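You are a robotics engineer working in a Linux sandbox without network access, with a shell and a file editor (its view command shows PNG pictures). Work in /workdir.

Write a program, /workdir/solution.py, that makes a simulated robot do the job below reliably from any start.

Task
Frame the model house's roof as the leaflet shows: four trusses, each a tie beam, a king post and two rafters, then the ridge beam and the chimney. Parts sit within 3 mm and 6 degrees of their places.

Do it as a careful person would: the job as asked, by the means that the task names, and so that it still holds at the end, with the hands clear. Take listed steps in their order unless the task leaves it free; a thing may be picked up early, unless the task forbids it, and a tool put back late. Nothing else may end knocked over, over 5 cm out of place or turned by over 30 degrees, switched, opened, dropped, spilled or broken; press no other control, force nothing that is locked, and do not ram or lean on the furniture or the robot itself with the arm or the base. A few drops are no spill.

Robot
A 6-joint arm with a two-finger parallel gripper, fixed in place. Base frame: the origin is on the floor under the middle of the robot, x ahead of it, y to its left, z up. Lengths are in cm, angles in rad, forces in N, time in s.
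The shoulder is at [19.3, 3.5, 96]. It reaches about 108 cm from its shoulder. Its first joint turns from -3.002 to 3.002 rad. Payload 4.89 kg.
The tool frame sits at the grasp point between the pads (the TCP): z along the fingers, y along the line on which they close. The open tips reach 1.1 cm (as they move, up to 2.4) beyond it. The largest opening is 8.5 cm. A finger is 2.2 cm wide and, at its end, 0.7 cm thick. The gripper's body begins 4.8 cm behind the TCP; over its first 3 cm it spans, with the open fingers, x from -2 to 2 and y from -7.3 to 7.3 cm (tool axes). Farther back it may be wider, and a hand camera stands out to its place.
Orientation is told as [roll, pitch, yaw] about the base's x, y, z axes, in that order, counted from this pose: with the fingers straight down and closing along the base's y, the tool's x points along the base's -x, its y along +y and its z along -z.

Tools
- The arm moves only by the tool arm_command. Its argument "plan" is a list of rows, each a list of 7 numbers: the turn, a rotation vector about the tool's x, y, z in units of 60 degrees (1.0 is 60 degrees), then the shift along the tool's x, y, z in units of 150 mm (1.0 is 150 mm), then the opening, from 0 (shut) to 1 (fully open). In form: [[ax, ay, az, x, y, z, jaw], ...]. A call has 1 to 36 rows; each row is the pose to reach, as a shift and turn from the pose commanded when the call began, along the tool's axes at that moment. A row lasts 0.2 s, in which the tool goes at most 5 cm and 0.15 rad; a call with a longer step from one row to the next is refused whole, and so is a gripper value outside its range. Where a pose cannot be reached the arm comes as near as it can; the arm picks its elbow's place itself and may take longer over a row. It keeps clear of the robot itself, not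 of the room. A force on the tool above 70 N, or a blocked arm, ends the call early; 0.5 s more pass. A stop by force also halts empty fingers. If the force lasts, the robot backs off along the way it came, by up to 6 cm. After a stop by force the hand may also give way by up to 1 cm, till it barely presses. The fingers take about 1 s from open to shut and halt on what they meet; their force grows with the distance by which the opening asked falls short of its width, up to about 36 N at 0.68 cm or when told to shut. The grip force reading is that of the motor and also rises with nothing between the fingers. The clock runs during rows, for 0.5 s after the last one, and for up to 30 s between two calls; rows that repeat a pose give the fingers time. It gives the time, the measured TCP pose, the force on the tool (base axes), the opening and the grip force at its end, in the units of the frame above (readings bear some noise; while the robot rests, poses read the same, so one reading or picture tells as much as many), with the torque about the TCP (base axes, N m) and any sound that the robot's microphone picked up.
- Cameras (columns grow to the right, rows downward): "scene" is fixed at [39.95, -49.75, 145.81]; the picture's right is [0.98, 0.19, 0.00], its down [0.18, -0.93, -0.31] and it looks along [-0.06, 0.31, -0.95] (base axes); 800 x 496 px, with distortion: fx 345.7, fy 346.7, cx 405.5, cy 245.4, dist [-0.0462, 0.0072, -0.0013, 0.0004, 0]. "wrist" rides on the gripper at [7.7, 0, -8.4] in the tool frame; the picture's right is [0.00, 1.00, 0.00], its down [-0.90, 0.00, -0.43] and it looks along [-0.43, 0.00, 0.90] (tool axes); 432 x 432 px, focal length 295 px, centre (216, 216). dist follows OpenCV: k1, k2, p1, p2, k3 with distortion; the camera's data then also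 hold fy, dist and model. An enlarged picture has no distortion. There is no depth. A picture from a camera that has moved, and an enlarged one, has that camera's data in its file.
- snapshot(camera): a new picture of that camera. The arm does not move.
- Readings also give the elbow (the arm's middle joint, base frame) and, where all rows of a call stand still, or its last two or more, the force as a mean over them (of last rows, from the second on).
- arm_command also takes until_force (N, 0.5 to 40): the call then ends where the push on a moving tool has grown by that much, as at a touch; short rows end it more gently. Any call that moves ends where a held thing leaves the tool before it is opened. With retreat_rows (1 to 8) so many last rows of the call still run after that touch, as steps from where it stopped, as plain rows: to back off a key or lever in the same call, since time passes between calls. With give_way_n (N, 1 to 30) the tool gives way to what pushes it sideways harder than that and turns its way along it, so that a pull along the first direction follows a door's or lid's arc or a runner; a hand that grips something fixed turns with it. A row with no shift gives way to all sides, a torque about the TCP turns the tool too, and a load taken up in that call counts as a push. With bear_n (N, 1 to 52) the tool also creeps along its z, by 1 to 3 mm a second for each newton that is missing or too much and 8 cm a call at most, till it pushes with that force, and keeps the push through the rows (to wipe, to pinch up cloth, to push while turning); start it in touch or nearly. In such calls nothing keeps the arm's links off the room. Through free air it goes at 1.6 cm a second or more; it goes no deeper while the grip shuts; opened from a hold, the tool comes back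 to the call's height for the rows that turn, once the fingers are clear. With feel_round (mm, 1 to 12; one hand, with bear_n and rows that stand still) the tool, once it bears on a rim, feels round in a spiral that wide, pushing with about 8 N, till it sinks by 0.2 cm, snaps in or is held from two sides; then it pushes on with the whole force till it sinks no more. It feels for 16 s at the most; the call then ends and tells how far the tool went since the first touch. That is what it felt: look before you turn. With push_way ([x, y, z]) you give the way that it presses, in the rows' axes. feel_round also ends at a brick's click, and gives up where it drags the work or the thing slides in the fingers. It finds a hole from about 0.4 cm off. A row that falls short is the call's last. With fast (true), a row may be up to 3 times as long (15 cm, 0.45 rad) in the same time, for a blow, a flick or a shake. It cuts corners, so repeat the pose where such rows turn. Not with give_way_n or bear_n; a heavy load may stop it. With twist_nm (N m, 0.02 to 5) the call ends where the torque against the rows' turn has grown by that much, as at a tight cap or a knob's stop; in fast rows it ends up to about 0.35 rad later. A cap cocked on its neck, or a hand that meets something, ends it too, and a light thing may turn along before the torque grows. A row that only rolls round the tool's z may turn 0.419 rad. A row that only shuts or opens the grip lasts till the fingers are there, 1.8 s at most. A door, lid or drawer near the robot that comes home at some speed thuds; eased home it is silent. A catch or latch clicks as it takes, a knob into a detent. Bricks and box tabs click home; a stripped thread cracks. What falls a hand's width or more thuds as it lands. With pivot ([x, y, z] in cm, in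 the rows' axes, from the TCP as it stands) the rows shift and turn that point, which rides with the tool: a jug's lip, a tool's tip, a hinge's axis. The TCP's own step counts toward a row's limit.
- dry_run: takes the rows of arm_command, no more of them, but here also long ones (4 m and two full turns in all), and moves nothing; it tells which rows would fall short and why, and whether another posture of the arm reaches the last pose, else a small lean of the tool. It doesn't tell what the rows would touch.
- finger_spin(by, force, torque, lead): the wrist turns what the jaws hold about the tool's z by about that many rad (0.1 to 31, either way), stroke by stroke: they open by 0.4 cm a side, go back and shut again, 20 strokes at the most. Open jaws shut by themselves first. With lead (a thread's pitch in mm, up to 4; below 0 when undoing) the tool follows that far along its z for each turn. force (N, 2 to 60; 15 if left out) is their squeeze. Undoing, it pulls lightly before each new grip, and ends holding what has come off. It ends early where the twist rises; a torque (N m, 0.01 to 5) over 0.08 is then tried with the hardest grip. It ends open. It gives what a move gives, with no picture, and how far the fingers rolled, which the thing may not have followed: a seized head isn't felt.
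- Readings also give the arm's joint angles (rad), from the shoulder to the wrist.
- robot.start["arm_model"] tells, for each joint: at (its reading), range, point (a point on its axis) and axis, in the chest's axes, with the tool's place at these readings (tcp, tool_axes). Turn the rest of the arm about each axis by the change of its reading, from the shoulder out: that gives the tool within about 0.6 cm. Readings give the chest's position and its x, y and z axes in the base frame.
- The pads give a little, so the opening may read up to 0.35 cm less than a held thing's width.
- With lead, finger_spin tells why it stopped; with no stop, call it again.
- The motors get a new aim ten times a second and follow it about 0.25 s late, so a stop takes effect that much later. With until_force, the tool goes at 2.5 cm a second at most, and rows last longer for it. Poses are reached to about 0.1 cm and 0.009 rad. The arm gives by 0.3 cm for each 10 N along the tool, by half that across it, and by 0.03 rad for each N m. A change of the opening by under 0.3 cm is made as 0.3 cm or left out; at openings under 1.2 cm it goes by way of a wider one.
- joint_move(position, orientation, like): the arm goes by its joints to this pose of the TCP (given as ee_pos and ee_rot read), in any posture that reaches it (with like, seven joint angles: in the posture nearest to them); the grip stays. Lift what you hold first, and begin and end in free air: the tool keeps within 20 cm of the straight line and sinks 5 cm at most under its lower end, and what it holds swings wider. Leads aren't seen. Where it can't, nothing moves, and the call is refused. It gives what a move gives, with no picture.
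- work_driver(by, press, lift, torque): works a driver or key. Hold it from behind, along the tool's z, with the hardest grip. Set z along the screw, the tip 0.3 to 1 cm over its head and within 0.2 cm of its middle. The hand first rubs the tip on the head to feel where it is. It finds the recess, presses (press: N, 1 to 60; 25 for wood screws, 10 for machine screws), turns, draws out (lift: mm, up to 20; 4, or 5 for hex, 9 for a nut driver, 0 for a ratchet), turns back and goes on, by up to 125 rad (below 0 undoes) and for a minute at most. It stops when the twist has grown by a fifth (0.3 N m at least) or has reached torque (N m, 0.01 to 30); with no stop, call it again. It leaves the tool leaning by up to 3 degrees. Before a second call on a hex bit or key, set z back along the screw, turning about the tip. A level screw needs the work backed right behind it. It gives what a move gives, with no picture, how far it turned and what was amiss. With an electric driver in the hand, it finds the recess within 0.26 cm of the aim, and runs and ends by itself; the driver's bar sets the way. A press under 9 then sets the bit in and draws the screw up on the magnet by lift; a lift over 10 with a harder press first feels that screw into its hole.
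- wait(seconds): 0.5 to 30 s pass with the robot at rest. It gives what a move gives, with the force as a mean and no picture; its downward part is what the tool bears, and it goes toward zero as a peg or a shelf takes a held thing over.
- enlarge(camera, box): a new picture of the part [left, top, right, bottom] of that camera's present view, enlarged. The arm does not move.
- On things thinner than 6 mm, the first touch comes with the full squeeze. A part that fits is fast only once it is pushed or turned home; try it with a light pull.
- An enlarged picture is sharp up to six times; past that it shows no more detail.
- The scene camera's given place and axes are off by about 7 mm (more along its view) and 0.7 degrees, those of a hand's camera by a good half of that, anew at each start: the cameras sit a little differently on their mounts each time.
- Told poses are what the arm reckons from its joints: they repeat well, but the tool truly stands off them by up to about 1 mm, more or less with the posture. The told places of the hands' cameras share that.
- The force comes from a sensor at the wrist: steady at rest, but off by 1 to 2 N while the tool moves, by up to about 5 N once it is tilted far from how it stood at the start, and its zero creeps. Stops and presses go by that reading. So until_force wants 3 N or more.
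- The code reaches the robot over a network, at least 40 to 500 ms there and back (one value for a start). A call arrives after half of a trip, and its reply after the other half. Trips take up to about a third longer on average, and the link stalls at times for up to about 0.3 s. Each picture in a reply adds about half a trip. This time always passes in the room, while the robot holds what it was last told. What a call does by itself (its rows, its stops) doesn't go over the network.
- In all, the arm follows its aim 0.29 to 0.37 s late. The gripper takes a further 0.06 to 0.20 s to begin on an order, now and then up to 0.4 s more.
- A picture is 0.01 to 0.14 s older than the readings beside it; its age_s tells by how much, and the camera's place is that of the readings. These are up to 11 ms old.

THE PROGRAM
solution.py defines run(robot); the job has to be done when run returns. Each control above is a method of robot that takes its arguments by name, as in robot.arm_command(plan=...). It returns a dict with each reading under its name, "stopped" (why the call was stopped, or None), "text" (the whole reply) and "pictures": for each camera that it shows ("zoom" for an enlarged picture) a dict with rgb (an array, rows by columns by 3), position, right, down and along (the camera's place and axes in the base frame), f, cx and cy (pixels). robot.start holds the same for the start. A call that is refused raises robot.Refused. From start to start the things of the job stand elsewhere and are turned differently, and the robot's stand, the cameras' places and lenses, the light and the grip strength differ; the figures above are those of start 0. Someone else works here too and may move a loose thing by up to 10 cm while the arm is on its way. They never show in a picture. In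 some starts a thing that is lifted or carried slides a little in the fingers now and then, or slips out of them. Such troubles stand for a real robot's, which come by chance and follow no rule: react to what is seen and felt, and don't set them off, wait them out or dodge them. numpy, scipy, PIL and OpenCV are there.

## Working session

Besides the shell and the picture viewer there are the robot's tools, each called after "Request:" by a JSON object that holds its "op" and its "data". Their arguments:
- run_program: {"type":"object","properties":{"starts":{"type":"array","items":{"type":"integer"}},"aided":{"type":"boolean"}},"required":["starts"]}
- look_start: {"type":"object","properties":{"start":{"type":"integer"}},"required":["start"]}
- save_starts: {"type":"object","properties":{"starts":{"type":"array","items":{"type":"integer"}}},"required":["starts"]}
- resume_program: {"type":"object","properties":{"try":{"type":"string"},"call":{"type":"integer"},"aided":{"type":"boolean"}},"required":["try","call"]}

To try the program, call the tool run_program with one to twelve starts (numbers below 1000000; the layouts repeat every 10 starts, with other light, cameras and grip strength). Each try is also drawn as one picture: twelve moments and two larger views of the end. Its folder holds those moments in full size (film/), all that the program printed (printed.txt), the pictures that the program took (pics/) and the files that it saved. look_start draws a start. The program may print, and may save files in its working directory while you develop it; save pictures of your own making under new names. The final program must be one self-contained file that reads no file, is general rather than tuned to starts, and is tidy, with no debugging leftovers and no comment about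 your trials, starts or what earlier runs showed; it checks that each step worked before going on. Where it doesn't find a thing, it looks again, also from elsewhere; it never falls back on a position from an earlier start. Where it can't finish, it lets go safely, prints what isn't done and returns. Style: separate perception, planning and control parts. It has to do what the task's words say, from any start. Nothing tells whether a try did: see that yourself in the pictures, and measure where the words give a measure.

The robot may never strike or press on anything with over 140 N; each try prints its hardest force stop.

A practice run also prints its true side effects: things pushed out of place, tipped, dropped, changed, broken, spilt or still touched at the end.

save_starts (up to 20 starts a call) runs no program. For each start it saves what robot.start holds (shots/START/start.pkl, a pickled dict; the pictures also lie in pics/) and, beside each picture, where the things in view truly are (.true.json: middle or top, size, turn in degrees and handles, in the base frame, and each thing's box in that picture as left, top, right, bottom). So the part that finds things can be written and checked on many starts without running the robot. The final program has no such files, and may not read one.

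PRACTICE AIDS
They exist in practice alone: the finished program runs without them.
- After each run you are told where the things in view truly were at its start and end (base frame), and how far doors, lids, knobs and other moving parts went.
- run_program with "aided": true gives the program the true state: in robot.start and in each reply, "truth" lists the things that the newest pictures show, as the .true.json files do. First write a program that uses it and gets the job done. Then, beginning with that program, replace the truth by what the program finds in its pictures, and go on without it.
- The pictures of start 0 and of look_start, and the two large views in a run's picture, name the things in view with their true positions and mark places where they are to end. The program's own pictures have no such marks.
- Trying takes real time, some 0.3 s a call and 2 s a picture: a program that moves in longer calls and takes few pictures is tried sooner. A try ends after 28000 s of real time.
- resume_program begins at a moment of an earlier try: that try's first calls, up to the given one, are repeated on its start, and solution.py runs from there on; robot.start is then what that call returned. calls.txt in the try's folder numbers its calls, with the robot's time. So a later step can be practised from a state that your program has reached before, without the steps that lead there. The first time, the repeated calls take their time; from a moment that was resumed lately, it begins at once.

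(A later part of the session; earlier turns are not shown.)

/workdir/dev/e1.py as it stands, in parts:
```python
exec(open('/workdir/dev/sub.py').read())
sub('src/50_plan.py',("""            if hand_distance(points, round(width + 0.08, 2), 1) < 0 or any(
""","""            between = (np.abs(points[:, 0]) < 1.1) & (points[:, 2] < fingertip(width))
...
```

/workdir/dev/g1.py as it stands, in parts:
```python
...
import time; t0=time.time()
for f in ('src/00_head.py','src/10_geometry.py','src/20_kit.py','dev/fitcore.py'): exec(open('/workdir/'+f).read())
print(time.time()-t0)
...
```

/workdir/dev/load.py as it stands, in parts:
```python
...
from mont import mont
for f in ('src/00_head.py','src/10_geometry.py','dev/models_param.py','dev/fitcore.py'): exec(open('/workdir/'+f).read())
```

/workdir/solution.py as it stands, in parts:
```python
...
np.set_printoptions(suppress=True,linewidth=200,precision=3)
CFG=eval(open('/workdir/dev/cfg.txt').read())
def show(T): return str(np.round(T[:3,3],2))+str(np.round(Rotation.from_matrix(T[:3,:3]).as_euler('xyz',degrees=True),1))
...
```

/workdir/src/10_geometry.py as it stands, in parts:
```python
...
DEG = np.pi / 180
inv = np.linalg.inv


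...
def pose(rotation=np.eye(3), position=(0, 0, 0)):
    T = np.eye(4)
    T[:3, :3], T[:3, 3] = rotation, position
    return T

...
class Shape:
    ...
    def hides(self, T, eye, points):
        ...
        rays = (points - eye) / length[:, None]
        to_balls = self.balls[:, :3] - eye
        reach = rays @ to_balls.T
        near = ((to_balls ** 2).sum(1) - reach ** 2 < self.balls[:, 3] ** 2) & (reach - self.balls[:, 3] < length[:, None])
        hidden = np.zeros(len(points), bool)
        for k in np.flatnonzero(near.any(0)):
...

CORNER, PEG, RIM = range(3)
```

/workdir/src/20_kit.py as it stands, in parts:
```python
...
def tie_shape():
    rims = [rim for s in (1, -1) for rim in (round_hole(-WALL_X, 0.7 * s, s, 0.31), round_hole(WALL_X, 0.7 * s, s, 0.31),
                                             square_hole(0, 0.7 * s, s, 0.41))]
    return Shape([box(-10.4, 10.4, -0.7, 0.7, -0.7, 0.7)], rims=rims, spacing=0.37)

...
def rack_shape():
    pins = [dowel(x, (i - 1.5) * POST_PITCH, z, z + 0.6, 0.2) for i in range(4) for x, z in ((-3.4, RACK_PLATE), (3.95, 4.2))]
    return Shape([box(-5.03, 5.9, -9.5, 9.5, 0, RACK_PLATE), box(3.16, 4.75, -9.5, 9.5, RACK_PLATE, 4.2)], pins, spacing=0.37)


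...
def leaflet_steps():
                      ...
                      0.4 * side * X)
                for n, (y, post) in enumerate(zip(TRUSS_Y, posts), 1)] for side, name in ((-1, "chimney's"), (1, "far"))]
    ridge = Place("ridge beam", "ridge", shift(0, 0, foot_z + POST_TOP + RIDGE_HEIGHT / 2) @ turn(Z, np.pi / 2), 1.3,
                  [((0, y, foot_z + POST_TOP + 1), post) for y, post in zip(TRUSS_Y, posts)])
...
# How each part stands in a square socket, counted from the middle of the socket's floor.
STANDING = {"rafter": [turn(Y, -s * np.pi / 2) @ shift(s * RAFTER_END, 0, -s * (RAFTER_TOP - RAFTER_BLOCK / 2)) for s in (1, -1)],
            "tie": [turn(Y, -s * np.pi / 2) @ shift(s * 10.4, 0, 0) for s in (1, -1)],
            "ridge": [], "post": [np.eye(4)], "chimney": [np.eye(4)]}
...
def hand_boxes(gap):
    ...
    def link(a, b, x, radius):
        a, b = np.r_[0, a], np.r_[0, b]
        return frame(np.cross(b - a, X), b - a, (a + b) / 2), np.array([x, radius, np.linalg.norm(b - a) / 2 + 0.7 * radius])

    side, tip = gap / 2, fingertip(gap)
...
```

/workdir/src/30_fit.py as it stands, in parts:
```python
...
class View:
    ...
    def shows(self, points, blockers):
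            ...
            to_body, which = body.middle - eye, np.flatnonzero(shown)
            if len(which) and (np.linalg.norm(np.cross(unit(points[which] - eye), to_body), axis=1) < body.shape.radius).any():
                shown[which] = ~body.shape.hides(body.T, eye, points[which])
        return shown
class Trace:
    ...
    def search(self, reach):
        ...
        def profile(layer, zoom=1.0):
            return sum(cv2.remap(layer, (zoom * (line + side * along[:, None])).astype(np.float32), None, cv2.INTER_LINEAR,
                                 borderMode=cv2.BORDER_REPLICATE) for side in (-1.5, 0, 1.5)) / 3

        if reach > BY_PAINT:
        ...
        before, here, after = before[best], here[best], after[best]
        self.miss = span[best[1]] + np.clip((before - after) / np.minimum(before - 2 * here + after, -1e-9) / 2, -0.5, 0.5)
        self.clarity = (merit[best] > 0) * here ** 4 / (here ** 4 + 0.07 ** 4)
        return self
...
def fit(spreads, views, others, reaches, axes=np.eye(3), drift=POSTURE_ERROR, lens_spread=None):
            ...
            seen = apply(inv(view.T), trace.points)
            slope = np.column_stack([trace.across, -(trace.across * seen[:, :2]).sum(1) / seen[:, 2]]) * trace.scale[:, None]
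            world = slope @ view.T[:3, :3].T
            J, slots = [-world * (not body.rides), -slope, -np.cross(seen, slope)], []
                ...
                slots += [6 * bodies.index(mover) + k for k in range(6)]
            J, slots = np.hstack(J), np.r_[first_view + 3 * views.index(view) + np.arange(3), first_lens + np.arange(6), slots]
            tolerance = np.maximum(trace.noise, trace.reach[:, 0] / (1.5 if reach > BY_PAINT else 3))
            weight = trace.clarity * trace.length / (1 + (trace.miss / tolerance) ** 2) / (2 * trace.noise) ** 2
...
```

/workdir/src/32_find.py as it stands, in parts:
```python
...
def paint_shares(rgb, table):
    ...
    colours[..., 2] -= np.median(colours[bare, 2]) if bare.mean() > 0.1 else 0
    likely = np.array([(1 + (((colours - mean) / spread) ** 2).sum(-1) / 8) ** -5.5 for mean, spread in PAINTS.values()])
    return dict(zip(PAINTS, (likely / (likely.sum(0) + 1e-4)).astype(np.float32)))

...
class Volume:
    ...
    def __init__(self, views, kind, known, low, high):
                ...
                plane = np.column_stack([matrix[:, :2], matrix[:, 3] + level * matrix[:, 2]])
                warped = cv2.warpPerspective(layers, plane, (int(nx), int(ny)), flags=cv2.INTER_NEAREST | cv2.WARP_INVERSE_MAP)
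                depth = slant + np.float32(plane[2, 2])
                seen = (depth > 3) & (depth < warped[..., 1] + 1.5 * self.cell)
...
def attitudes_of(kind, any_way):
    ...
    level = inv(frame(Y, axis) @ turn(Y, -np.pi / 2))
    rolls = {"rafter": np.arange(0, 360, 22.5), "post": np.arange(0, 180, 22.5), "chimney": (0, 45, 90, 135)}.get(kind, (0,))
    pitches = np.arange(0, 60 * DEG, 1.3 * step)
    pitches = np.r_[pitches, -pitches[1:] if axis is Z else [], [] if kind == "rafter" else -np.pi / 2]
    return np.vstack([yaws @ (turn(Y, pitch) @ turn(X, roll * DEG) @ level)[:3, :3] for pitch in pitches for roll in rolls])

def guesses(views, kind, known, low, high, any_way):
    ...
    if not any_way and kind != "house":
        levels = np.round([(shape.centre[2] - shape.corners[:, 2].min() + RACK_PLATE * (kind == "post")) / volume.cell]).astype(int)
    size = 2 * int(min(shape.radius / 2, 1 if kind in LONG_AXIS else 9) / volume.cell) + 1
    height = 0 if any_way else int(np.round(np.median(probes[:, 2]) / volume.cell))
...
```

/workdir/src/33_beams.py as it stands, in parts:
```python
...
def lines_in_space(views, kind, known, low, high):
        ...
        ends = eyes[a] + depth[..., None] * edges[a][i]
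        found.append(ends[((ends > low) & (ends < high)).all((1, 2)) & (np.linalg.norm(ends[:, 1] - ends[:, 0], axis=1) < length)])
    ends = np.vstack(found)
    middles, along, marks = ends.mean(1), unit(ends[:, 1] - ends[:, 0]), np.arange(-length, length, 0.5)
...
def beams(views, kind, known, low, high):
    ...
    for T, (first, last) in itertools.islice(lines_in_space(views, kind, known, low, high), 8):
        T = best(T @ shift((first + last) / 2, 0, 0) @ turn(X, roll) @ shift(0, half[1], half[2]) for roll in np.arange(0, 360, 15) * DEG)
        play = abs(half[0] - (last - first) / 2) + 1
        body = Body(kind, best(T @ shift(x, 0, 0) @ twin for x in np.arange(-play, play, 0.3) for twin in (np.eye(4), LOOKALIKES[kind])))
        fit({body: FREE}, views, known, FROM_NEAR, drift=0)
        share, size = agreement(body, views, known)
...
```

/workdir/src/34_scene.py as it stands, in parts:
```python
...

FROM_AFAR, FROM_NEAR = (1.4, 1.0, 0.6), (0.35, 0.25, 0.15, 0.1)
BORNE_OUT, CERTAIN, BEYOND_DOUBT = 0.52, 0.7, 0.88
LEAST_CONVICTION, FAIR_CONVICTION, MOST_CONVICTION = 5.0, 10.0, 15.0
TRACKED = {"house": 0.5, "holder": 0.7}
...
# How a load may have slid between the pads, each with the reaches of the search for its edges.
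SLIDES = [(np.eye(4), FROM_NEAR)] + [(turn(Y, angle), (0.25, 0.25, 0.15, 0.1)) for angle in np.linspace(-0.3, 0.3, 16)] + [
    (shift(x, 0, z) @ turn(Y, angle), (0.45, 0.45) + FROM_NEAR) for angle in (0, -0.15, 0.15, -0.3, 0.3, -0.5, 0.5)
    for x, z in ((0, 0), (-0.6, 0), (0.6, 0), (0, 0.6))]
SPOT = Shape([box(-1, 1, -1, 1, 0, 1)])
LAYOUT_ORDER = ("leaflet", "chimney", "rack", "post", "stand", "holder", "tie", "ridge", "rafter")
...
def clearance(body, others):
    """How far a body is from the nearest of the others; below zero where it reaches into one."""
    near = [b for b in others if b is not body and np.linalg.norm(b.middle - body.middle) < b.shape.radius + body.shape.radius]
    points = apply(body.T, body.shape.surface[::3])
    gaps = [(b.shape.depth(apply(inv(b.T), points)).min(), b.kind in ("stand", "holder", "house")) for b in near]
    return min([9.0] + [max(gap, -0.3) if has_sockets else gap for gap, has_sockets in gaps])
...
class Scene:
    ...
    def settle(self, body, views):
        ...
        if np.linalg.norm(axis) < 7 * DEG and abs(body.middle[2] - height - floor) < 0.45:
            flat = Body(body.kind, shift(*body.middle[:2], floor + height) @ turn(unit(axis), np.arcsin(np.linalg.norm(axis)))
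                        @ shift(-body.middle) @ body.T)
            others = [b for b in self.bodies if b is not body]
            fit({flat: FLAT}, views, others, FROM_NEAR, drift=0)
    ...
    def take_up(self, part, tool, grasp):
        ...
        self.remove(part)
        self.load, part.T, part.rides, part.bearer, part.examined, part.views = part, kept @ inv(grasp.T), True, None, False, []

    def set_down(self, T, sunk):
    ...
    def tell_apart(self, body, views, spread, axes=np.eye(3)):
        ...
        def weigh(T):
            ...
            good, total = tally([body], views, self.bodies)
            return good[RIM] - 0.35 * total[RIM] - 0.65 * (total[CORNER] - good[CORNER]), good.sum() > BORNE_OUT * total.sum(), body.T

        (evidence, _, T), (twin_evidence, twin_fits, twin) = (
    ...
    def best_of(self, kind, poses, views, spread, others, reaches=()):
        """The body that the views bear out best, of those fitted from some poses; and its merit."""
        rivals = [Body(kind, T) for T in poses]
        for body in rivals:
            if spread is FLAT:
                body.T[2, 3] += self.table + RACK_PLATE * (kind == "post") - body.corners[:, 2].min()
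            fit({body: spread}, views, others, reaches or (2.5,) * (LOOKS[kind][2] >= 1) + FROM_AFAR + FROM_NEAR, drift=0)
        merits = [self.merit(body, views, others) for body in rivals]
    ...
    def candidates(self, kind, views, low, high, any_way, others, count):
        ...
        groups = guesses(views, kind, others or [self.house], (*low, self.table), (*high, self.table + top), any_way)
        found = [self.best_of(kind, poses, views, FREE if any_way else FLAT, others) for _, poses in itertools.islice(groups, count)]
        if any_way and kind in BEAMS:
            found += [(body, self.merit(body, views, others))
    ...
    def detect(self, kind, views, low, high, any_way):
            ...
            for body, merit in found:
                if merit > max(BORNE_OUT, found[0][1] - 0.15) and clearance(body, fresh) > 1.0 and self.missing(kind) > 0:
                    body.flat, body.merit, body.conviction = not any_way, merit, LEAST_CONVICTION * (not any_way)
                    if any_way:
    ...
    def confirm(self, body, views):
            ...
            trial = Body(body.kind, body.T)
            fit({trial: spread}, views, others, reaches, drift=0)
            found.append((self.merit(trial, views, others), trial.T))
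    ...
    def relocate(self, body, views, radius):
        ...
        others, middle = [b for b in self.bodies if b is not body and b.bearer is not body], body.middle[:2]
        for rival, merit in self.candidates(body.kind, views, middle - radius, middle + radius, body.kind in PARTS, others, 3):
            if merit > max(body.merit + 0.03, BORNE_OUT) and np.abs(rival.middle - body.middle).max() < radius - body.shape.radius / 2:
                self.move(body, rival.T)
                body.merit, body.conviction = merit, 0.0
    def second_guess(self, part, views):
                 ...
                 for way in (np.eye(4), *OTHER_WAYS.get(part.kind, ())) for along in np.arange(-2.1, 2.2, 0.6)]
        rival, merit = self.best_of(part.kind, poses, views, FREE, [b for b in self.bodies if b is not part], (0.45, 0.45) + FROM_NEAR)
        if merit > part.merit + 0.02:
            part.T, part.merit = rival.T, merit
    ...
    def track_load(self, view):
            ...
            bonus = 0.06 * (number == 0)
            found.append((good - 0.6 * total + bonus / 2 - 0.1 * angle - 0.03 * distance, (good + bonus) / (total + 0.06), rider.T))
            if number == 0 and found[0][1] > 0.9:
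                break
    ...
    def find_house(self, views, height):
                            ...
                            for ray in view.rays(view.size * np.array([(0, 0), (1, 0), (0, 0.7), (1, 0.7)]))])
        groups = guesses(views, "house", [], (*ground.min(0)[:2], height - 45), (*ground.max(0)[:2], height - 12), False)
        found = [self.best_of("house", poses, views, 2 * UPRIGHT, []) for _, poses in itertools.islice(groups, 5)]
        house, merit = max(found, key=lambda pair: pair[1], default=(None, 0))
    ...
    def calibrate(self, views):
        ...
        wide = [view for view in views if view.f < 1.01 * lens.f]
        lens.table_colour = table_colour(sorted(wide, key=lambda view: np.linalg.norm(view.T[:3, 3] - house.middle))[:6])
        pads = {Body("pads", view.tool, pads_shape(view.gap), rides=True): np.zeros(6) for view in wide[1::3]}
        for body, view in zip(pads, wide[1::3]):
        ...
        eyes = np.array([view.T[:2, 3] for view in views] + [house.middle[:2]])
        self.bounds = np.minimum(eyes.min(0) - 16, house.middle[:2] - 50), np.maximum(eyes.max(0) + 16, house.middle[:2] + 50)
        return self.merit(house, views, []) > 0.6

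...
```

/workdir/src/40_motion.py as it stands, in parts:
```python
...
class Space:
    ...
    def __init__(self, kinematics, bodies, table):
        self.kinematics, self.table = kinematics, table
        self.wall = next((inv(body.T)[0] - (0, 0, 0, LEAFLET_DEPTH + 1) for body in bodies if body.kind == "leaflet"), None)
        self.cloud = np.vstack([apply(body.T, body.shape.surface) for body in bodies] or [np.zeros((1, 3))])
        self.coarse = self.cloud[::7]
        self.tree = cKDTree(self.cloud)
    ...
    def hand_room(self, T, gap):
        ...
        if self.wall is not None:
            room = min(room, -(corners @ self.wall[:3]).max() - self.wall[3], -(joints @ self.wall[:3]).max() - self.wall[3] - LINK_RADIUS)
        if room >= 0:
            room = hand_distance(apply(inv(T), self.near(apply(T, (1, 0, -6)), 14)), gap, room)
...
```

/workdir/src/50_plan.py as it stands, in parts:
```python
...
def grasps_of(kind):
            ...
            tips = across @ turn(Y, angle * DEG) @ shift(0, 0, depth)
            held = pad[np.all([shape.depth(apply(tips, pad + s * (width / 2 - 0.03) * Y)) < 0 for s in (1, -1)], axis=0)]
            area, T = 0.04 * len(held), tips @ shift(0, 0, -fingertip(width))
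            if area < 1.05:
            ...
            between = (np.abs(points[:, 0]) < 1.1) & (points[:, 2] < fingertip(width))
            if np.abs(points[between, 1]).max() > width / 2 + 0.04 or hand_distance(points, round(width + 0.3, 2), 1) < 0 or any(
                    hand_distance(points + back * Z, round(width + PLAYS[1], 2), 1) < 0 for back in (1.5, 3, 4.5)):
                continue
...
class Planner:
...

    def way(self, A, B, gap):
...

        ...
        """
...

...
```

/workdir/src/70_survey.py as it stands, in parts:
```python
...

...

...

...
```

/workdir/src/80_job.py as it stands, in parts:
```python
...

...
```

```bash
cd /workdir && cat > dev/tidy.py <<'E'
import sys; sys.path.insert(0,'/workdir/dev')
from sub import sub
sub('src/10_geometry.py',
("""        to_balls = self.balls[:, :3] - eye
        reach = rays @ to_balls.T
        near = ((to_balls ** 2).sum(1) - reach ** 2 < self.balls[:, 3] ** 2) & (reach - self.balls[:, 3] < length[:, None])
""","""        to_balls, radii = self.balls[:, :3] - eye, self.balls[:, 3]
        reach = rays @ to_balls.T
        near = ((to_balls ** 2).sum(1) - reach ** 2 < radii ** 2) & (reach - radii < length[:, None])
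"""),
("""

CORNER, PEG, RIM = range(3)
""",""),
("""inv = np.linalg.inv
""","""CORNER, PEG, RIM = range(3)
inv = np.linalg.inv
"""))
sub('src/20_kit.py',
("""    rims = [rim for s in (1, -1) for rim in (round_hole(-WALL_X, 0.7 * s, s, 0.31), round_hole(WALL_X, 0.7 * s, s, 0.31),
                                             square_hole(0, 0.7 * s, s, 0.41))]
""","""    rims = [rim for s in (1, -1) for rim in (round_hole(-WALL_X, 0.7 * s, s, 0.31),
                                             round_hole(WALL_X, 0.7 * s, s, 0.31), square_hole(0, 0.7 * s, s, 0.41))]
"""),
("""    pins = [dowel(x, (i - 1.5) * POST_PITCH, z, z + 0.6, 0.2) for i in range(4) for x, z in ((-3.4, RACK_PLATE), (3.95, 4.2))]
    return Shape([box(-5.03, 5.9, -9.5, 9.5, 0, RACK_PLATE), box(3.16, 4.75, -9.5, 9.5, RACK_PLATE, 4.2)], pins, spacing=0.37)
""","""    plate, rail = box(-5.03, 5.9, -9.5, 9.5, 0, RACK_PLATE), box(3.16, 4.75, -9.5, 9.5, RACK_PLATE, 4.2)
    pins = [dowel(x, (i - 1.5) * POST_PITCH, z, z + 0.6, 0.2)
            for i in range(4) for x, z in ((-3.4, RACK_PLATE), (3.95, 4.2))]
    return Shape([plate, rail], pins, spacing=0.37)
"""),
("""posts), 1)] for side, name in""","""posts), 1)]
               for side, name in"""),
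("""RAFTER_BLOCK / 2)) for s in (1, -1)],
            "tie\"""","""RAFTER_BLOCK / 2))
                       for s in (1, -1)],
            "tie\""""),
("""        return frame(np.cross(b - a, X), b - a, (a + b) / 2), np.array([x, radius, np.linalg.norm(b - a) / 2 + 0.7 * radius])
""","""        half_length = np.linalg.norm(b - a) / 2 + 0.7 * radius
        return frame(np.cross(b - a, X), b - a, (a + b) / 2), np.array([x, radius, half_length])
"""))
sub('src/30_fit.py',
("""            if len(which) and (np.linalg.norm(np.cross(unit(points[which] - eye), to_body), axis=1) < body.shape.radius).any():
""","""            passing = np.linalg.norm(np.cross(unit(points[which] - eye), to_body), axis=1)
            if (passing < body.shape.radius).any():
"""),
("""            return sum(cv2.remap(layer, (zoom * (line + side * along[:, None])).astype(np.float32), None, cv2.INTER_LINEAR,
                                 borderMode=cv2.BORDER_REPLICATE) for side in (-1.5, 0, 1.5)) / 3
""","""            return sum(cv2.remap(layer, (zoom * (line + side * along[:, None])).astype(np.float32), None,
                                 cv2.INTER_LINEAR, borderMode=cv2.BORDER_REPLICATE) for side in (-1.5, 0, 1.5)) / 3
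"""),
("""        self.miss = span[best[1]] + np.clip((before - after) / np.minimum(before - 2 * here + after, -1e-9) / 2, -0.5, 0.5)
""","""        bend = np.minimum(before - 2 * here + after, -1e-9)
        self.miss = span[best[1]] + np.clip((before - after) / bend / 2, -0.5, 0.5)
"""),
("""            slope = np.column_stack([trace.across, -(trace.across * seen[:, :2]).sum(1) / seen[:, 2]]) * trace.scale[:, None]
""","""            with_depth = -(trace.across * seen[:, :2]).sum(1) / seen[:, 2]
            slope = np.column_stack([trace.across, with_depth]) * trace.scale[:, None]
"""),
("""            J, slots = np.hstack(J), np.r_[first_view + 3 * views.index(view) + np.arange(3), first_lens + np.arange(6), slots]
""","""            J = np.hstack(J)
            slots = np.r_[first_view + 3 * views.index(view) + np.arange(3), first_lens + np.arange(6), slots]
"""))
sub('src/32_find.py',
("""** -5.5 for mean, spread""","""** -5.5
                       for mean, spread"""),
("""(int(nx), int(ny)), flags=""","""(int(nx), int(ny)),
                                             flags="""),
("""    rolls = {"rafter": np.arange(0, 360, 22.5), "post": np.arange(0, 180, 22.5), "chimney": (0, 45, 90, 135)}.get(kind, (0,))
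""","""    rolls = {"rafter": np.arange(0, 360, 22.5), "post": np.arange(0, 180, 22.5), "chimney": (0, 45, 90, 135)}
"""),
("""[:3, :3] for pitch in pitches for roll in rolls])""","""[:3, :3]
                      for pitch in pitches for roll in rolls.get(kind, (0,))])"""),
("""        levels = np.round([(shape.centre[2] - shape.corners[:, 2].min() + RACK_PLATE * (kind == "post")) / volume.cell]).astype(int)
""","""        above_table = shape.centre[2] - shape.corners[:, 2].min() + RACK_PLATE * (kind == "post")
        levels = np.round([above_table / volume.cell]).astype(int)
"""))
sub('src/33_beams.py',
("""        found.append(ends[((ends > low) & (ends < high)).all((1, 2)) & (np.linalg.norm(ends[:, 1] - ends[:, 0], axis=1) < length)])
""","""        inside = ((ends > low) & (ends < high)).all((1, 2))
        found.append(ends[inside & (np.linalg.norm(ends[:, 1] - ends[:, 0], axis=1) < length)])
"""),
("""half[2]) for roll in""","""half[2])
                 for roll in"""),
("""@ twin for x in np.arange(-play, play, 0.3) for twin""","""@ twin
                               for x in np.arange(-play, play, 0.3) for twin"""))
sub('src/34_scene.py',
("""SLIDES = [(np.eye(4), FROM_NEAR)] + [(turn(Y, angle), (0.25, 0.25, 0.15, 0.1)) for angle in np.linspace(-0.3, 0.3, 16)] + [
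    (shift(x, 0, z) @ turn(Y, angle), (0.45, 0.45) + FROM_NEAR) for angle in (0, -0.15, 0.15, -0.3, 0.3, -0.5, 0.5)
    for x, z in ((0, 0), (-0.6, 0), (0.6, 0), (0, 0.6))]
""","""SLIDES = [(np.eye(4), FROM_NEAR),
          *((turn(Y, angle), (0.25, 0.25, 0.15, 0.1)) for angle in np.linspace(-0.3, 0.3, 16)),
          *((shift(x, 0, z) @ turn(Y, angle), FROM_MIDWAY) for angle in (0, -0.15, 0.15, -0.3, 0.3, -0.5, 0.5)
            for x, z in ((0, 0), (-0.6, 0), (0.6, 0), (0, 0.6)))]
"""),
("""FROM_AFAR, FROM_NEAR = (1.4, 1.0, 0.6), (0.35, 0.25, 0.15, 0.1)
""","""FROM_AFAR, FROM_NEAR = (1.4, 1.0, 0.6), (0.35, 0.25, 0.15, 0.1)
FROM_MIDWAY = (0.45, 0.45) + FROM_NEAR
"""),
("""    near = [b for b in others if b is not body and np.linalg.norm(b.middle - body.middle) < b.shape.radius + body.shape.radius]
""","""    near = [b for b in others
            if b is not body and np.linalg.norm(b.middle - body.middle) < b.shape.radius + body.shape.radius]
"""),
("""            flat = Body(body.kind, shift(*body.middle[:2], floor + height) @ turn(unit(axis), np.arcsin(np.linalg.norm(axis)))
                        @ shift(-body.middle) @ body.T)
""","""            tilt = turn(unit(axis), np.arcsin(np.linalg.norm(axis)))
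            flat = Body(body.kind, shift(*body.middle[:2], floor + height) @ tilt @ shift(-body.middle) @ body.T)
"""),
("""        self.load, part.T, part.rides, part.bearer, part.examined, part.views = part, kept @ inv(grasp.T), True, None, False, []
""","""        part.T, part.rides, part.bearer, part.examined, part.views = kept @ inv(grasp.T), True, None, False, []
        self.load = part
"""),
("""            return good[RIM] - 0.35 * total[RIM] - 0.65 * (total[CORNER] - good[CORNER]), good.sum() > BORNE_OUT * total.sum(), body.T
""","""            weight = good[RIM] - 0.35 * total[RIM] - 0.65 * (total[CORNER] - good[CORNER])
            return weight, good.sum() > BORNE_OUT * total.sum(), body.T
"""),
("""        rivals = [Body(kind, T) for T in poses]
""","""        rivals = [Body(kind, T) for T in poses]
        reaches = reaches or (2.5,) * (LOOKS[kind][2] >= 1) + FROM_AFAR + FROM_NEAR
"""),
("""others, reaches or (2.5,) * (LOOKS[kind][2] >= 1) + FROM_AFAR + FROM_NEAR, drift=0)""","""others, reaches, drift=0)"""),
("""FREE if any_way else FLAT, others) for _, poses""","""FREE if any_way else FLAT, others)
                 for _, poses"""),
("""                if merit > max(BORNE_OUT, found[0][1] - 0.15) and clearance(body, fresh) > 1.0 and self.missing(kind) > 0:
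""","""                likely = merit > max(BORNE_OUT, found[0][1] - 0.15)
                if likely and clearance(body, fresh) > 1.0 and self.missing(kind) > 0:
"""),
("""        for rival, merit in self.candidates(body.kind, views, middle - radius, middle + radius, body.kind in PARTS, others, 3):
            if merit > max(body.merit + 0.03, BORNE_OUT) and np.abs(rival.middle - body.middle).max() < radius - body.shape.radius / 2:
""","""        rivals = self.candidates(body.kind, views, middle - radius, middle + radius, body.kind in PARTS, others, 3)
        for rival, merit in rivals:
            near = np.abs(rival.middle - body.middle).max() < radius - body.shape.radius / 2
            if near and merit > max(body.merit + 0.03, BORNE_OUT):
"""),
("""        rival, merit = self.best_of(part.kind, poses, views, FREE, [b for b in self.bodies if b is not part], (0.45, 0.45) + FROM_NEAR)
""","""        others = [b for b in self.bodies if b is not part]
        rival, merit = self.best_of(part.kind, poses, views, FREE, others, FROM_MIDWAY)
"""),
("""            found.append((good - 0.6 * total + bonus / 2 - 0.1 * angle - 0.03 * distance, (good + bonus) / (total + 0.06), rider.T))
""","""            score = good - 0.6 * total + bonus / 2 - 0.1 * angle - 0.03 * distance
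            found.append((score, (good + bonus) / (total + 0.06), rider.T))
"""),
("""        groups = guesses(views, "house", [], (*ground.min(0)[:2], height - 45), (*ground.max(0)[:2], height - 12), False)
""","""        low, high = (*ground.min(0)[:2], height - 45), (*ground.max(0)[:2], height - 12)
        groups = guesses(views, "house", [], low, high, False)
"""),
("""        lens.table_colour = table_colour(sorted(wide, key=lambda view: np.linalg.norm(view.T[:3, 3] - house.middle))[:6])
""","""        nearest = sorted(wide, key=lambda view: np.linalg.norm(view.T[:3, 3] - house.middle))[:6]
        lens.table_colour = table_colour(nearest)
"""),
("""        self.bounds = np.minimum(eyes.min(0) - 16, house.middle[:2] - 50), np.maximum(eyes.max(0) + 16, house.middle[:2] + 50)
""","""        self.bounds = (np.minimum(eyes.min(0) - 16, house.middle[:2] - 50),
                       np.maximum(eyes.max(0) + 16, house.middle[:2] + 50))
"""))
sub('src/40_motion.py',
("""        self.wall = next((inv(body.T)[0] - (0, 0, 0, LEAFLET_DEPTH + 1) for body in bodies if body.kind == "leaflet"), None)
""","""        self.wall = next((inv(body.T)[0] - (0, 0, 0, LEAFLET_DEPTH + 1)
                          for body in bodies if body.kind == "leaflet"), None)
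"""),
("""            room = min(room, -(corners @ self.wall[:3]).max() - self.wall[3], -(joints @ self.wall[:3]).max() - self.wall[3] - LINK_RADIUS)
""","""            normal, offset = self.wall[:3], self.wall[3]
            room = min(room, -(corners @ normal).max() - offset, -(joints @ normal).max() - offset - LINK_RADIUS)
"""))
sub('src/50_plan.py',
("""            held = pad[np.all([shape.depth(apply(tips, pad + s * (width / 2 - 0.03) * Y)) < 0 for s in (1, -1)], axis=0)]
""","""            touching = [shape.depth(apply(tips, pad + s * (width / 2 - 0.03) * Y)) < 0 for s in (1, -1)]
            held = pad[np.all(touching, axis=0)]
"""),
("""            if np.abs(points[between, 1]).max() > width / 2 + 0.04 or hand_distance(points, round(width + 0.3, 2), 1) < 0 or any(
""","""            too_wide = np.abs(points[between, 1]).max() > width / 2 + 0.04
            if too_wide or hand_distance(points, round(width + 0.3, 2), 1) < 0 or any(
"""),
("""        return sum(((np.linalg.norm(tools[:, :3, 3] - T[:3, 3], axis=1) < 2.0) & (np.abs(tools[:, :3, 1] @ T[:3, 1]) > 0.9)
                    & (tools[:, :3, 2] @ T[:3, 2] > 0.9) for T in self.failed), np.zeros(len(tools)))
""","""        closing, pointing, position = (tools[:, :3, column] for column in (1, 2, 3))
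        return sum(((np.linalg.norm(position - T[:3, 3], axis=1) < 2.0) & (np.abs(closing @ T[:3, 1]) > 0.9)
                    & (pointing @ T[:3, 2] > 0.9) for T in self.failed), np.zeros(len(tools)))
"""),
("""            shown = 1 - np.any([body.shape.hides(body.T, middle + 40 * way, points) for body in blockers] or [0], axis=0).mean()
""","""            hidden = [body.shape.hides(body.T, middle + 40 * way, points) for body in blockers]
            shown = 1 - np.any(hidden or [0], axis=0).mean()
"""),
('''"""The ways in which a part can be laid on a free stretch of the table; one that fits no socket may stand on end."""''',
 '''"""The ways in which a part can be laid on the free table; one that fits no socket may stand on end."""'''),
("""            turned = turn(Z, eighth * np.pi / 4) @ inv(frame(np.cross(face[:3], (1, 2, 3)), -face[:3])) @ shift(-shape.centre)
""","""            face_down = inv(frame(np.cross(face[:3], (1, 2, 3)), -face[:3]))
            turned = turn(Z, eighth * np.pi / 4) @ face_down @ shift(-shape.centre)
"""),
("""        holds, hulls = np.array([grasp.T for grasp in grasps]), np.array([np.resize(grasp.hull, (size, 3)) for grasp in grasps])
""","""        holds = np.array([grasp.T for grasp in grasps])
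        hulls = np.array([np.resize(grasp.hull, (size, 3)) for grasp in grasps])
"""),
("""        carrying = space.least_room([shift(0, 0, rise) @ T for rise in (0.0, 1.0, 2.2, station.depth + LIFT)], grasp.width)
""","""        lifted = [shift(0, 0, rise) @ T for rise in (0.0, 1.0, 2.2, station.depth + LIFT)]
        carrying = space.least_room(lifted, grasp.width)
"""),
("""    def way(self, A, B, gap):
""","""    def among_loose_parts(self, without):
        bodies = [body for body in self.scene.loose_parts() if body is not without]
        return Space(self.kinematics, bodies, self.scene.table)

    def way(self, A, B, gap):
"""),
("""        space = self.space(part, *without)
        goals = [""","""        space, loose = self.space(part, *without), self.among_loose_parts(part)
        goals = ["""),
("""        strays = Space(self.kinematics, [body for body in self.scene.loose_parts() if body is not part], self.scene.table)
        goals = [goal for goal in goals if min(strays.load_room(part.shape, shift(0, 0, rise) @ goal.T) for rise in (0, 2, 4)) > 0.1]
""","""        goals = [goal for goal in goals
                 if min(loose.load_room(part.shape, shift(0, 0, rise) @ goal.T) for rise in (0, 2, 4)) > 0.1]
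"""),
("""for T in part.stays) for station in stations])""","""for T in part.stays)
                          for station in stations])"""),
("""            others = Space(self.kinematics, [body for body in self.scene.loose_parts() if body is not part], self.scene.table)
""","""            others = self.among_loose_parts(part)
"""),
('''"""The built parts that have to come off before one that fell among them can be taken or dragged out, the topmost first."""''',
 '''"""The built parts that have to come off to free one that fell among them, the topmost first."""'''),
("""< -0.25 for rise in range(1, 15))""","""< -0.25
                       for rise in range(1, 15))"""),
("""                    if place not in covering and not any(below in off for _, below in place.joints) and frees([built[p] for p in rest]):
""","""                    may_stay = place not in covering and not any(below in off for _, below in place.joints)
                    if may_stay and frees([built[other] for other in rest]):
"""),
('''"""From where to look at a station first: so high that the load would clear its support even if that had been moved."""''',
 '''"""From where to look at a station first: so high that the load clears its support even if that has moved."""'''),
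('''"""Shifts along which a part could be drawn over what it lies on, those first after which most grasps reach it."""''',
 '''"""Shifts by which a part could be drawn over what it lies on, those first after which most grasps reach it."""'''),
("""                if space.load_room(part.shape, station.T, self.scene.table) < least or self.inland(part.middle + length * way) < inland:
""","""                blocked = space.load_room(part.shape, station.T, self.scene.table) < least
                if blocked or self.inland(part.middle + length * way) < inland:
"""),
('''"""For a part that no grasp reaches: a tool pose with the shut fingertips on top of it, and the shift that frees it."""''',
 '''"""For a part that no grasp reaches: a pose with the shut fingertips on it, and the shift that frees it."""'''),
("""-back[:3, 2]) for k in range(part.shape.block_count))""","""-back[:3, 2])
                                for k in range(part.shape.block_count))"""),
("""                T = shift(top) @ turn(Z, yaw * DEG) @ DOWN @ turn(Y, lean * DEG) @ shift(1.1 * np.sign(lean), 0, -fingertip(0))
                touches.append((np.linalg.norm(top - part.middle) + 0.03 * abs(lean) + 4 * self.has_failed(T[None])[0], T))
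""","""                tips = shift(top) @ turn(Z, yaw * DEG) @ DOWN @ turn(Y, lean * DEG)
                T = tips @ shift(1.1 * np.sign(lean), 0, -fingertip(0))
                cost = np.linalg.norm(top - part.middle) + 0.03 * abs(lean) + 4 * self.has_failed(T[None])[0]
                touches.append((cost, T))
"""))
sub('src/60_control.py',
("""+ 1e-9 for A, B in zip""","""+ 1e-9
                              for A, B in zip"""),
('''"""Goes straight from target to target in short rows until something resists; tells whether it got to the last."""''',
 '''"""Goes from target to target in short rows until something resists; tells whether it got to the last."""'''))
sub('src/70_survey.py',
("""        views = list(self.tour(self.planner.viewpoints(points, count, distance, self.arm.aim, self.gap, subject, taken), points))
""","""        poses = self.planner.viewpoints(points, count, distance, self.arm.aim, self.gap, subject, taken)
        views = list(self.tour(poses, points))
"""),
("""        return self.look_round(np.vstack([body.corners for body in (house, *self.scene.built.values())]), count, 36, house)
""","""        corners = np.vstack([body.corners for body in (house, *self.scene.built.values())])
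        return self.look_round(corners, count, 36, house)
"""),
('''        """Has a close look at a thing, from more sides while it is in doubt which way round it is; tells whether it is there."""
''','''        """Has a close look at a thing, from more sides while its way round is in doubt; tells whether it is there."""
'''),
("""        views = []
        while len(views) < 5 and (not views or body.kind in LOOKALIKES and not body.bearer and body.conviction < FAIR_CONVICTION):
            views += self.look_round(body.corners, 2, 14 + 1.6 * body.shape.radius, body, views)
            if not self.scene.examine(body, views):
                self.scene.lose(body)
                return False
""","""        views, in_doubt = [], True
        while in_doubt and len(views) < 5:
            views += self.look_round(body.corners, 2, 14 + 1.6 * body.shape.radius, body, views)
            if not self.scene.examine(body, views):
                self.scene.lose(body)
                return False
            in_doubt = body.kind in LOOKALIKES and not body.bearer and body.conviction < FAIR_CONVICTION
"""),
("whether all that was built still sits in its place.","whether all built parts still sit in place."))
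sub('src/80_job.py',
("""            near = arm.feel(shift(station.berth + (station.depth + 1.3) * Z) @ T, shift(0, 0, station.depth + 0.5) @ T, force=5)
""","""            beside, above = shift(station.berth + (station.depth + 1.3) * Z) @ T, shift(0, 0, station.depth + 0.5) @ T
            near = arm.feel(beside, above, force=5)
"""),
("Tells the tool pose that would then set it down, whether the tool got low enough, and the push and the twist on it.",
 "Tells the tool pose that would then set it down, whether the tool got low enough, and the push and twist on it."),
("# A load whose foot stands off to one side of the pads droops back towards them by this share of the way.",
 "# Where a load's foot stands off to one side of the pads, the aim for a socket leads it by this share of the way."),
("DROOP","SOCKET_LEAD"))
E
python3 dev/tidy.py && dev/build.sh && awk 'length>120{print FILENAME": "FNR": "$0}' src/*.py; python3 -m pyflakes solution.py 2>&1 | head; tail -c 300 src/10_geometry.py; python3 -c "
import numpy as np
print(np.cross(np.zeros((0,3)),np.ones(3)).shape)"; sed -n 1,69p src/30_fit.py
```

```text
2524 solution.py
python3.13: No module named pyflakes
 radii ** 2) & (reach - radii < length[:, None])
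        hidden = np.zeros(len(points), bool)
        for k in np.flatnonzero(near.any(0)):
            which = np.flatnonzero(near[:, k])
            hidden[which] |= self.meet(k, eye, rays[which], 0.015) < length[which] - 0.03
        return hidden

(0, 3)


# ======================================================================================================
# Perception: pictures, and laying a drawing over them
# ======================================================================================================

BRIGHTNESS_AND_HUES = np.array([[1 / 3, 1 / 3, 1 / 3], [1, -1, 0], [0.5, 0.5, -1]], np.float32).T
POSTURE_ERROR, BY_PAINT = 0.05, 0.5
FLAT = np.array([1.0, 1.0, 0.001, 0.0001, 0.0001, 0.3])
FREE = np.array([1.0, 1.0, 0.7, 0.25, 0.25, 0.3])


def camera_pose(picture):
    axes = np.column_stack([picture["right"], picture["down"], picture["along"]])
    return pose(Rotation.from_matrix(axes).as_matrix(), picture["position"])


class Lens:
    """What all pictures of the hand camera share: its seat on the tool and the colour that it gives the table."""

    def __init__(self, picture, tool):
        self.told, self.error = inv(tool) @ camera_pose(picture), np.eye(4)
        self.f, self.size = picture["f"], picture["rgb"].shape[1]
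        self.table_colour = None

    @property
    def seat(self):
        return self.told @ self.error

    def pixels(self, points):
        """Where points, given in the tool frame, show in the whole picture or come nearest to it."""
        seen = apply(inv(self.seat), points)
        return np.clip(seen[:, :2] / np.maximum(seen[:, 2:], 1) * self.f + self.size / 2, 0, self.size)


class View:
    """One picture. offset is how far the hand truly stood off its told place."""

    def __init__(self, picture, lens, gap):
        self.lens, self.told, self.offset = lens, camera_pose(picture), np.zeros(3)
        self.rgb, self.f = picture["rgb"], picture["f"]
        self.centre = np.array([picture["cx"], picture["cy"]]) - 0.5
        self.size = np.array(self.rgb.shape[1::-1])
        self.tool, self.gap = self.told @ inv(lens.told), gap
        self.riders = [Body("hand", self.tool, hand_shape(round(gap, 1)), rides=True)]
        self.tones = cv2.GaussianBlur(self.rgb.astype(np.float32), (0, 0), 0.8) @ BRIGHTNESS_AND_HUES
        self.sketches, self.painted = {}, (None, None)

    @property
    def T(self):
        return self.told @ self.lens.error

    @property
    def paints(self):
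        if self.painted[0] is not self.lens.table_colour:
            self.painted = self.lens.table_colour, paint_shares(self.rgb, self.lens.table_colour)
        return self.painted[1]

    def place(self, body):
        """Where the hand, at this picture's posture, would have to reckon the body to be."""
        return body.T if body.rides else shift(-self.offset) @ body.T

    def project(self, points):
        """Pixels and depths of points."""
        seen = apply(inv(self.T), points)
        return seen[..., :2] / np.maximum(seen[..., 2:], 0.01) * self.f + self.centre, seen[..., 2]

    def rays(self, pixels):
        """Directions through pixels, one unit deep."""
```

```bash
cd /workdir && export OMP_NUM_THREADS=1 OPENBLAS_NUM_THREADS=1 && python3 - <<'E'
import sys; sys.path.insert(0,'dev')
from sub import sub
sub('src/80_job.py',("""    builder.build()
    builder.finish()""","""    try:
        builder.build()
    finally:
        builder.finish()"""))
E
dev/build.sh && python3 - <<'E'
import ast,builtins,re,collections,glob,pickle,symtable,numpy as np
src=open('solution.py').read(); tree=ast.parse(src)
words=collections.Counter(re.findall(r'[A-Za-z_]\w*',src))
defs=[n.name for n in ast.walk(tree) if isinstance(n,(ast.FunctionDef,ast.ClassDef))]+[t.id for n in tree.body if isinstance(n,ast.Assign) for t in ast.walk(n.targets[0]) if isinstance(t,ast.Name)]
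print('unused',[d for d in defs if words[d]<2])
new={}; exec(src,new)
def walk(t):
    for s in t.get_symbols():
        if s.is_global() and s.is_referenced() and s.get_name() not in new and not hasattr(builtins,s.get_name()): print('undefined',t.get_name(),s.get_name())
        if t.get_type()=='function' and s.is_local() and not s.is_referenced() and not s.is_parameter() and s.get_name()!='_' and not any(s.get_name() in [q.get_name() for q in c.get_symbols()] for c in t.get_children()): print('unused local',t.get_name(),s.get_name())
    for c in t.get_children(): walk(c)
walk(symtable.symtable(src,'s','exec'))
old={}; exec(''.join(open(f).read() for f in sorted(glob.glob('dev/src_036/*.py'))),old)
for k in new['PARTS']:
    a,b=old['grasps_of'](k),new['grasps_of'](k); assert len(a)==len(b) and all(np.allclose(x.T,y.T) and x.cost==y.cost for x,y in zip(a,b))
    assert np.allclose(old['attitudes_of'](k,True),new['attitudes_of'](k,True))
assert all(np.allclose(a[0],b[0]) and a[1]==b[1] for a,b in zip(old['SLIDES'],new['SLIDES'])) and len(old['SLIDES'])==len(new['SLIDES'])
assert all(np.allclose(old['SHAPES'][k]._edges,new['SHAPES'][k]._edges) for k in new['SHAPES'])
print('same')
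E
grep -n -i 'trial\|start [0-9]\|debug\|open(\|pickle\|truth\|print(' solution.py; grep -n '^ *#' solution.py | grep -v '====' | cut -c1-150
```

```text
2526 solution.py
unused []
undefined top axis
undefined top s
undefined top x
undefined top width
undefined top z
undefined top along
undefined top middle
unused local rings angles
unused local _sample_edges normal
unused local leaflet_steps side
unused local leaflet_steps name
unused local attitudes_of level
unused local attitudes_of rolls
unused local guesses size
unused local lines_in_space points
unused local clearance points
unused local strays on_house
unused local estimates size
unused local in_the_way covers
unused local send back
same
1182:            trial = Body(body.kind, body.T)
1183:            fit({trial: spread}, views, others, reaches, drift=0)
1184:            found.append((self.merit(trial, views, others), trial.T))
2501:                print(f"Trying again: {slip}.")
2505:                print(f"Trying again: {trouble}.")
2518:        print(f"Not done: {', '.join(undone)}." if undone else "The roof is framed.")
22:# Geometry
220:# The kit: what its pieces look like, how they can rest and where they belong
389:# How each part stands in a square socket, counted from the middle of the socket's floor.
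394:# How far a rafter that stands on its foot or on its head leans over, in the holder and in the house's tighter socket.
398:# The hand, in the tool frame
448:# Perception: pictures, and laying a drawing over them
660:# Perception: finding things by their colour
663:# Logarithms of red over green, green over blue and brightness, each against the table's; and their spreads.
668:# For each kind: its own paint, the paints of what may be in front of it, and the fineness of the search in cm.
680:# Other ways round in which a part has much the same outline from afar.
863:# Perception: finding a beam by its straight edges, where it lies on things of its own colour
939:# Perception: keeping track of the table
954:# How a load may have slid between the pads, each with the reaches of the search for its edges.
1357:# Planning: reach, room and ways
1364:# Turns of the first joint, and for each the least turn of the second that keeps the elbow off the robot's body.
1571:# Planning: grasps, and routes by which a part gets to its place
1581:# Where the pads can take a part: (point, closing direction, width).
1955:# Control
2084:# The job: looking around
2239:# The job: building
2244:# Attempt by attempt, where to try for a socket and for a place: so far along the pads, and so far across them.
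2248:# Where a load's foot stands off to one side of the pads, the aim for a socket leads it by this share of the way.
```

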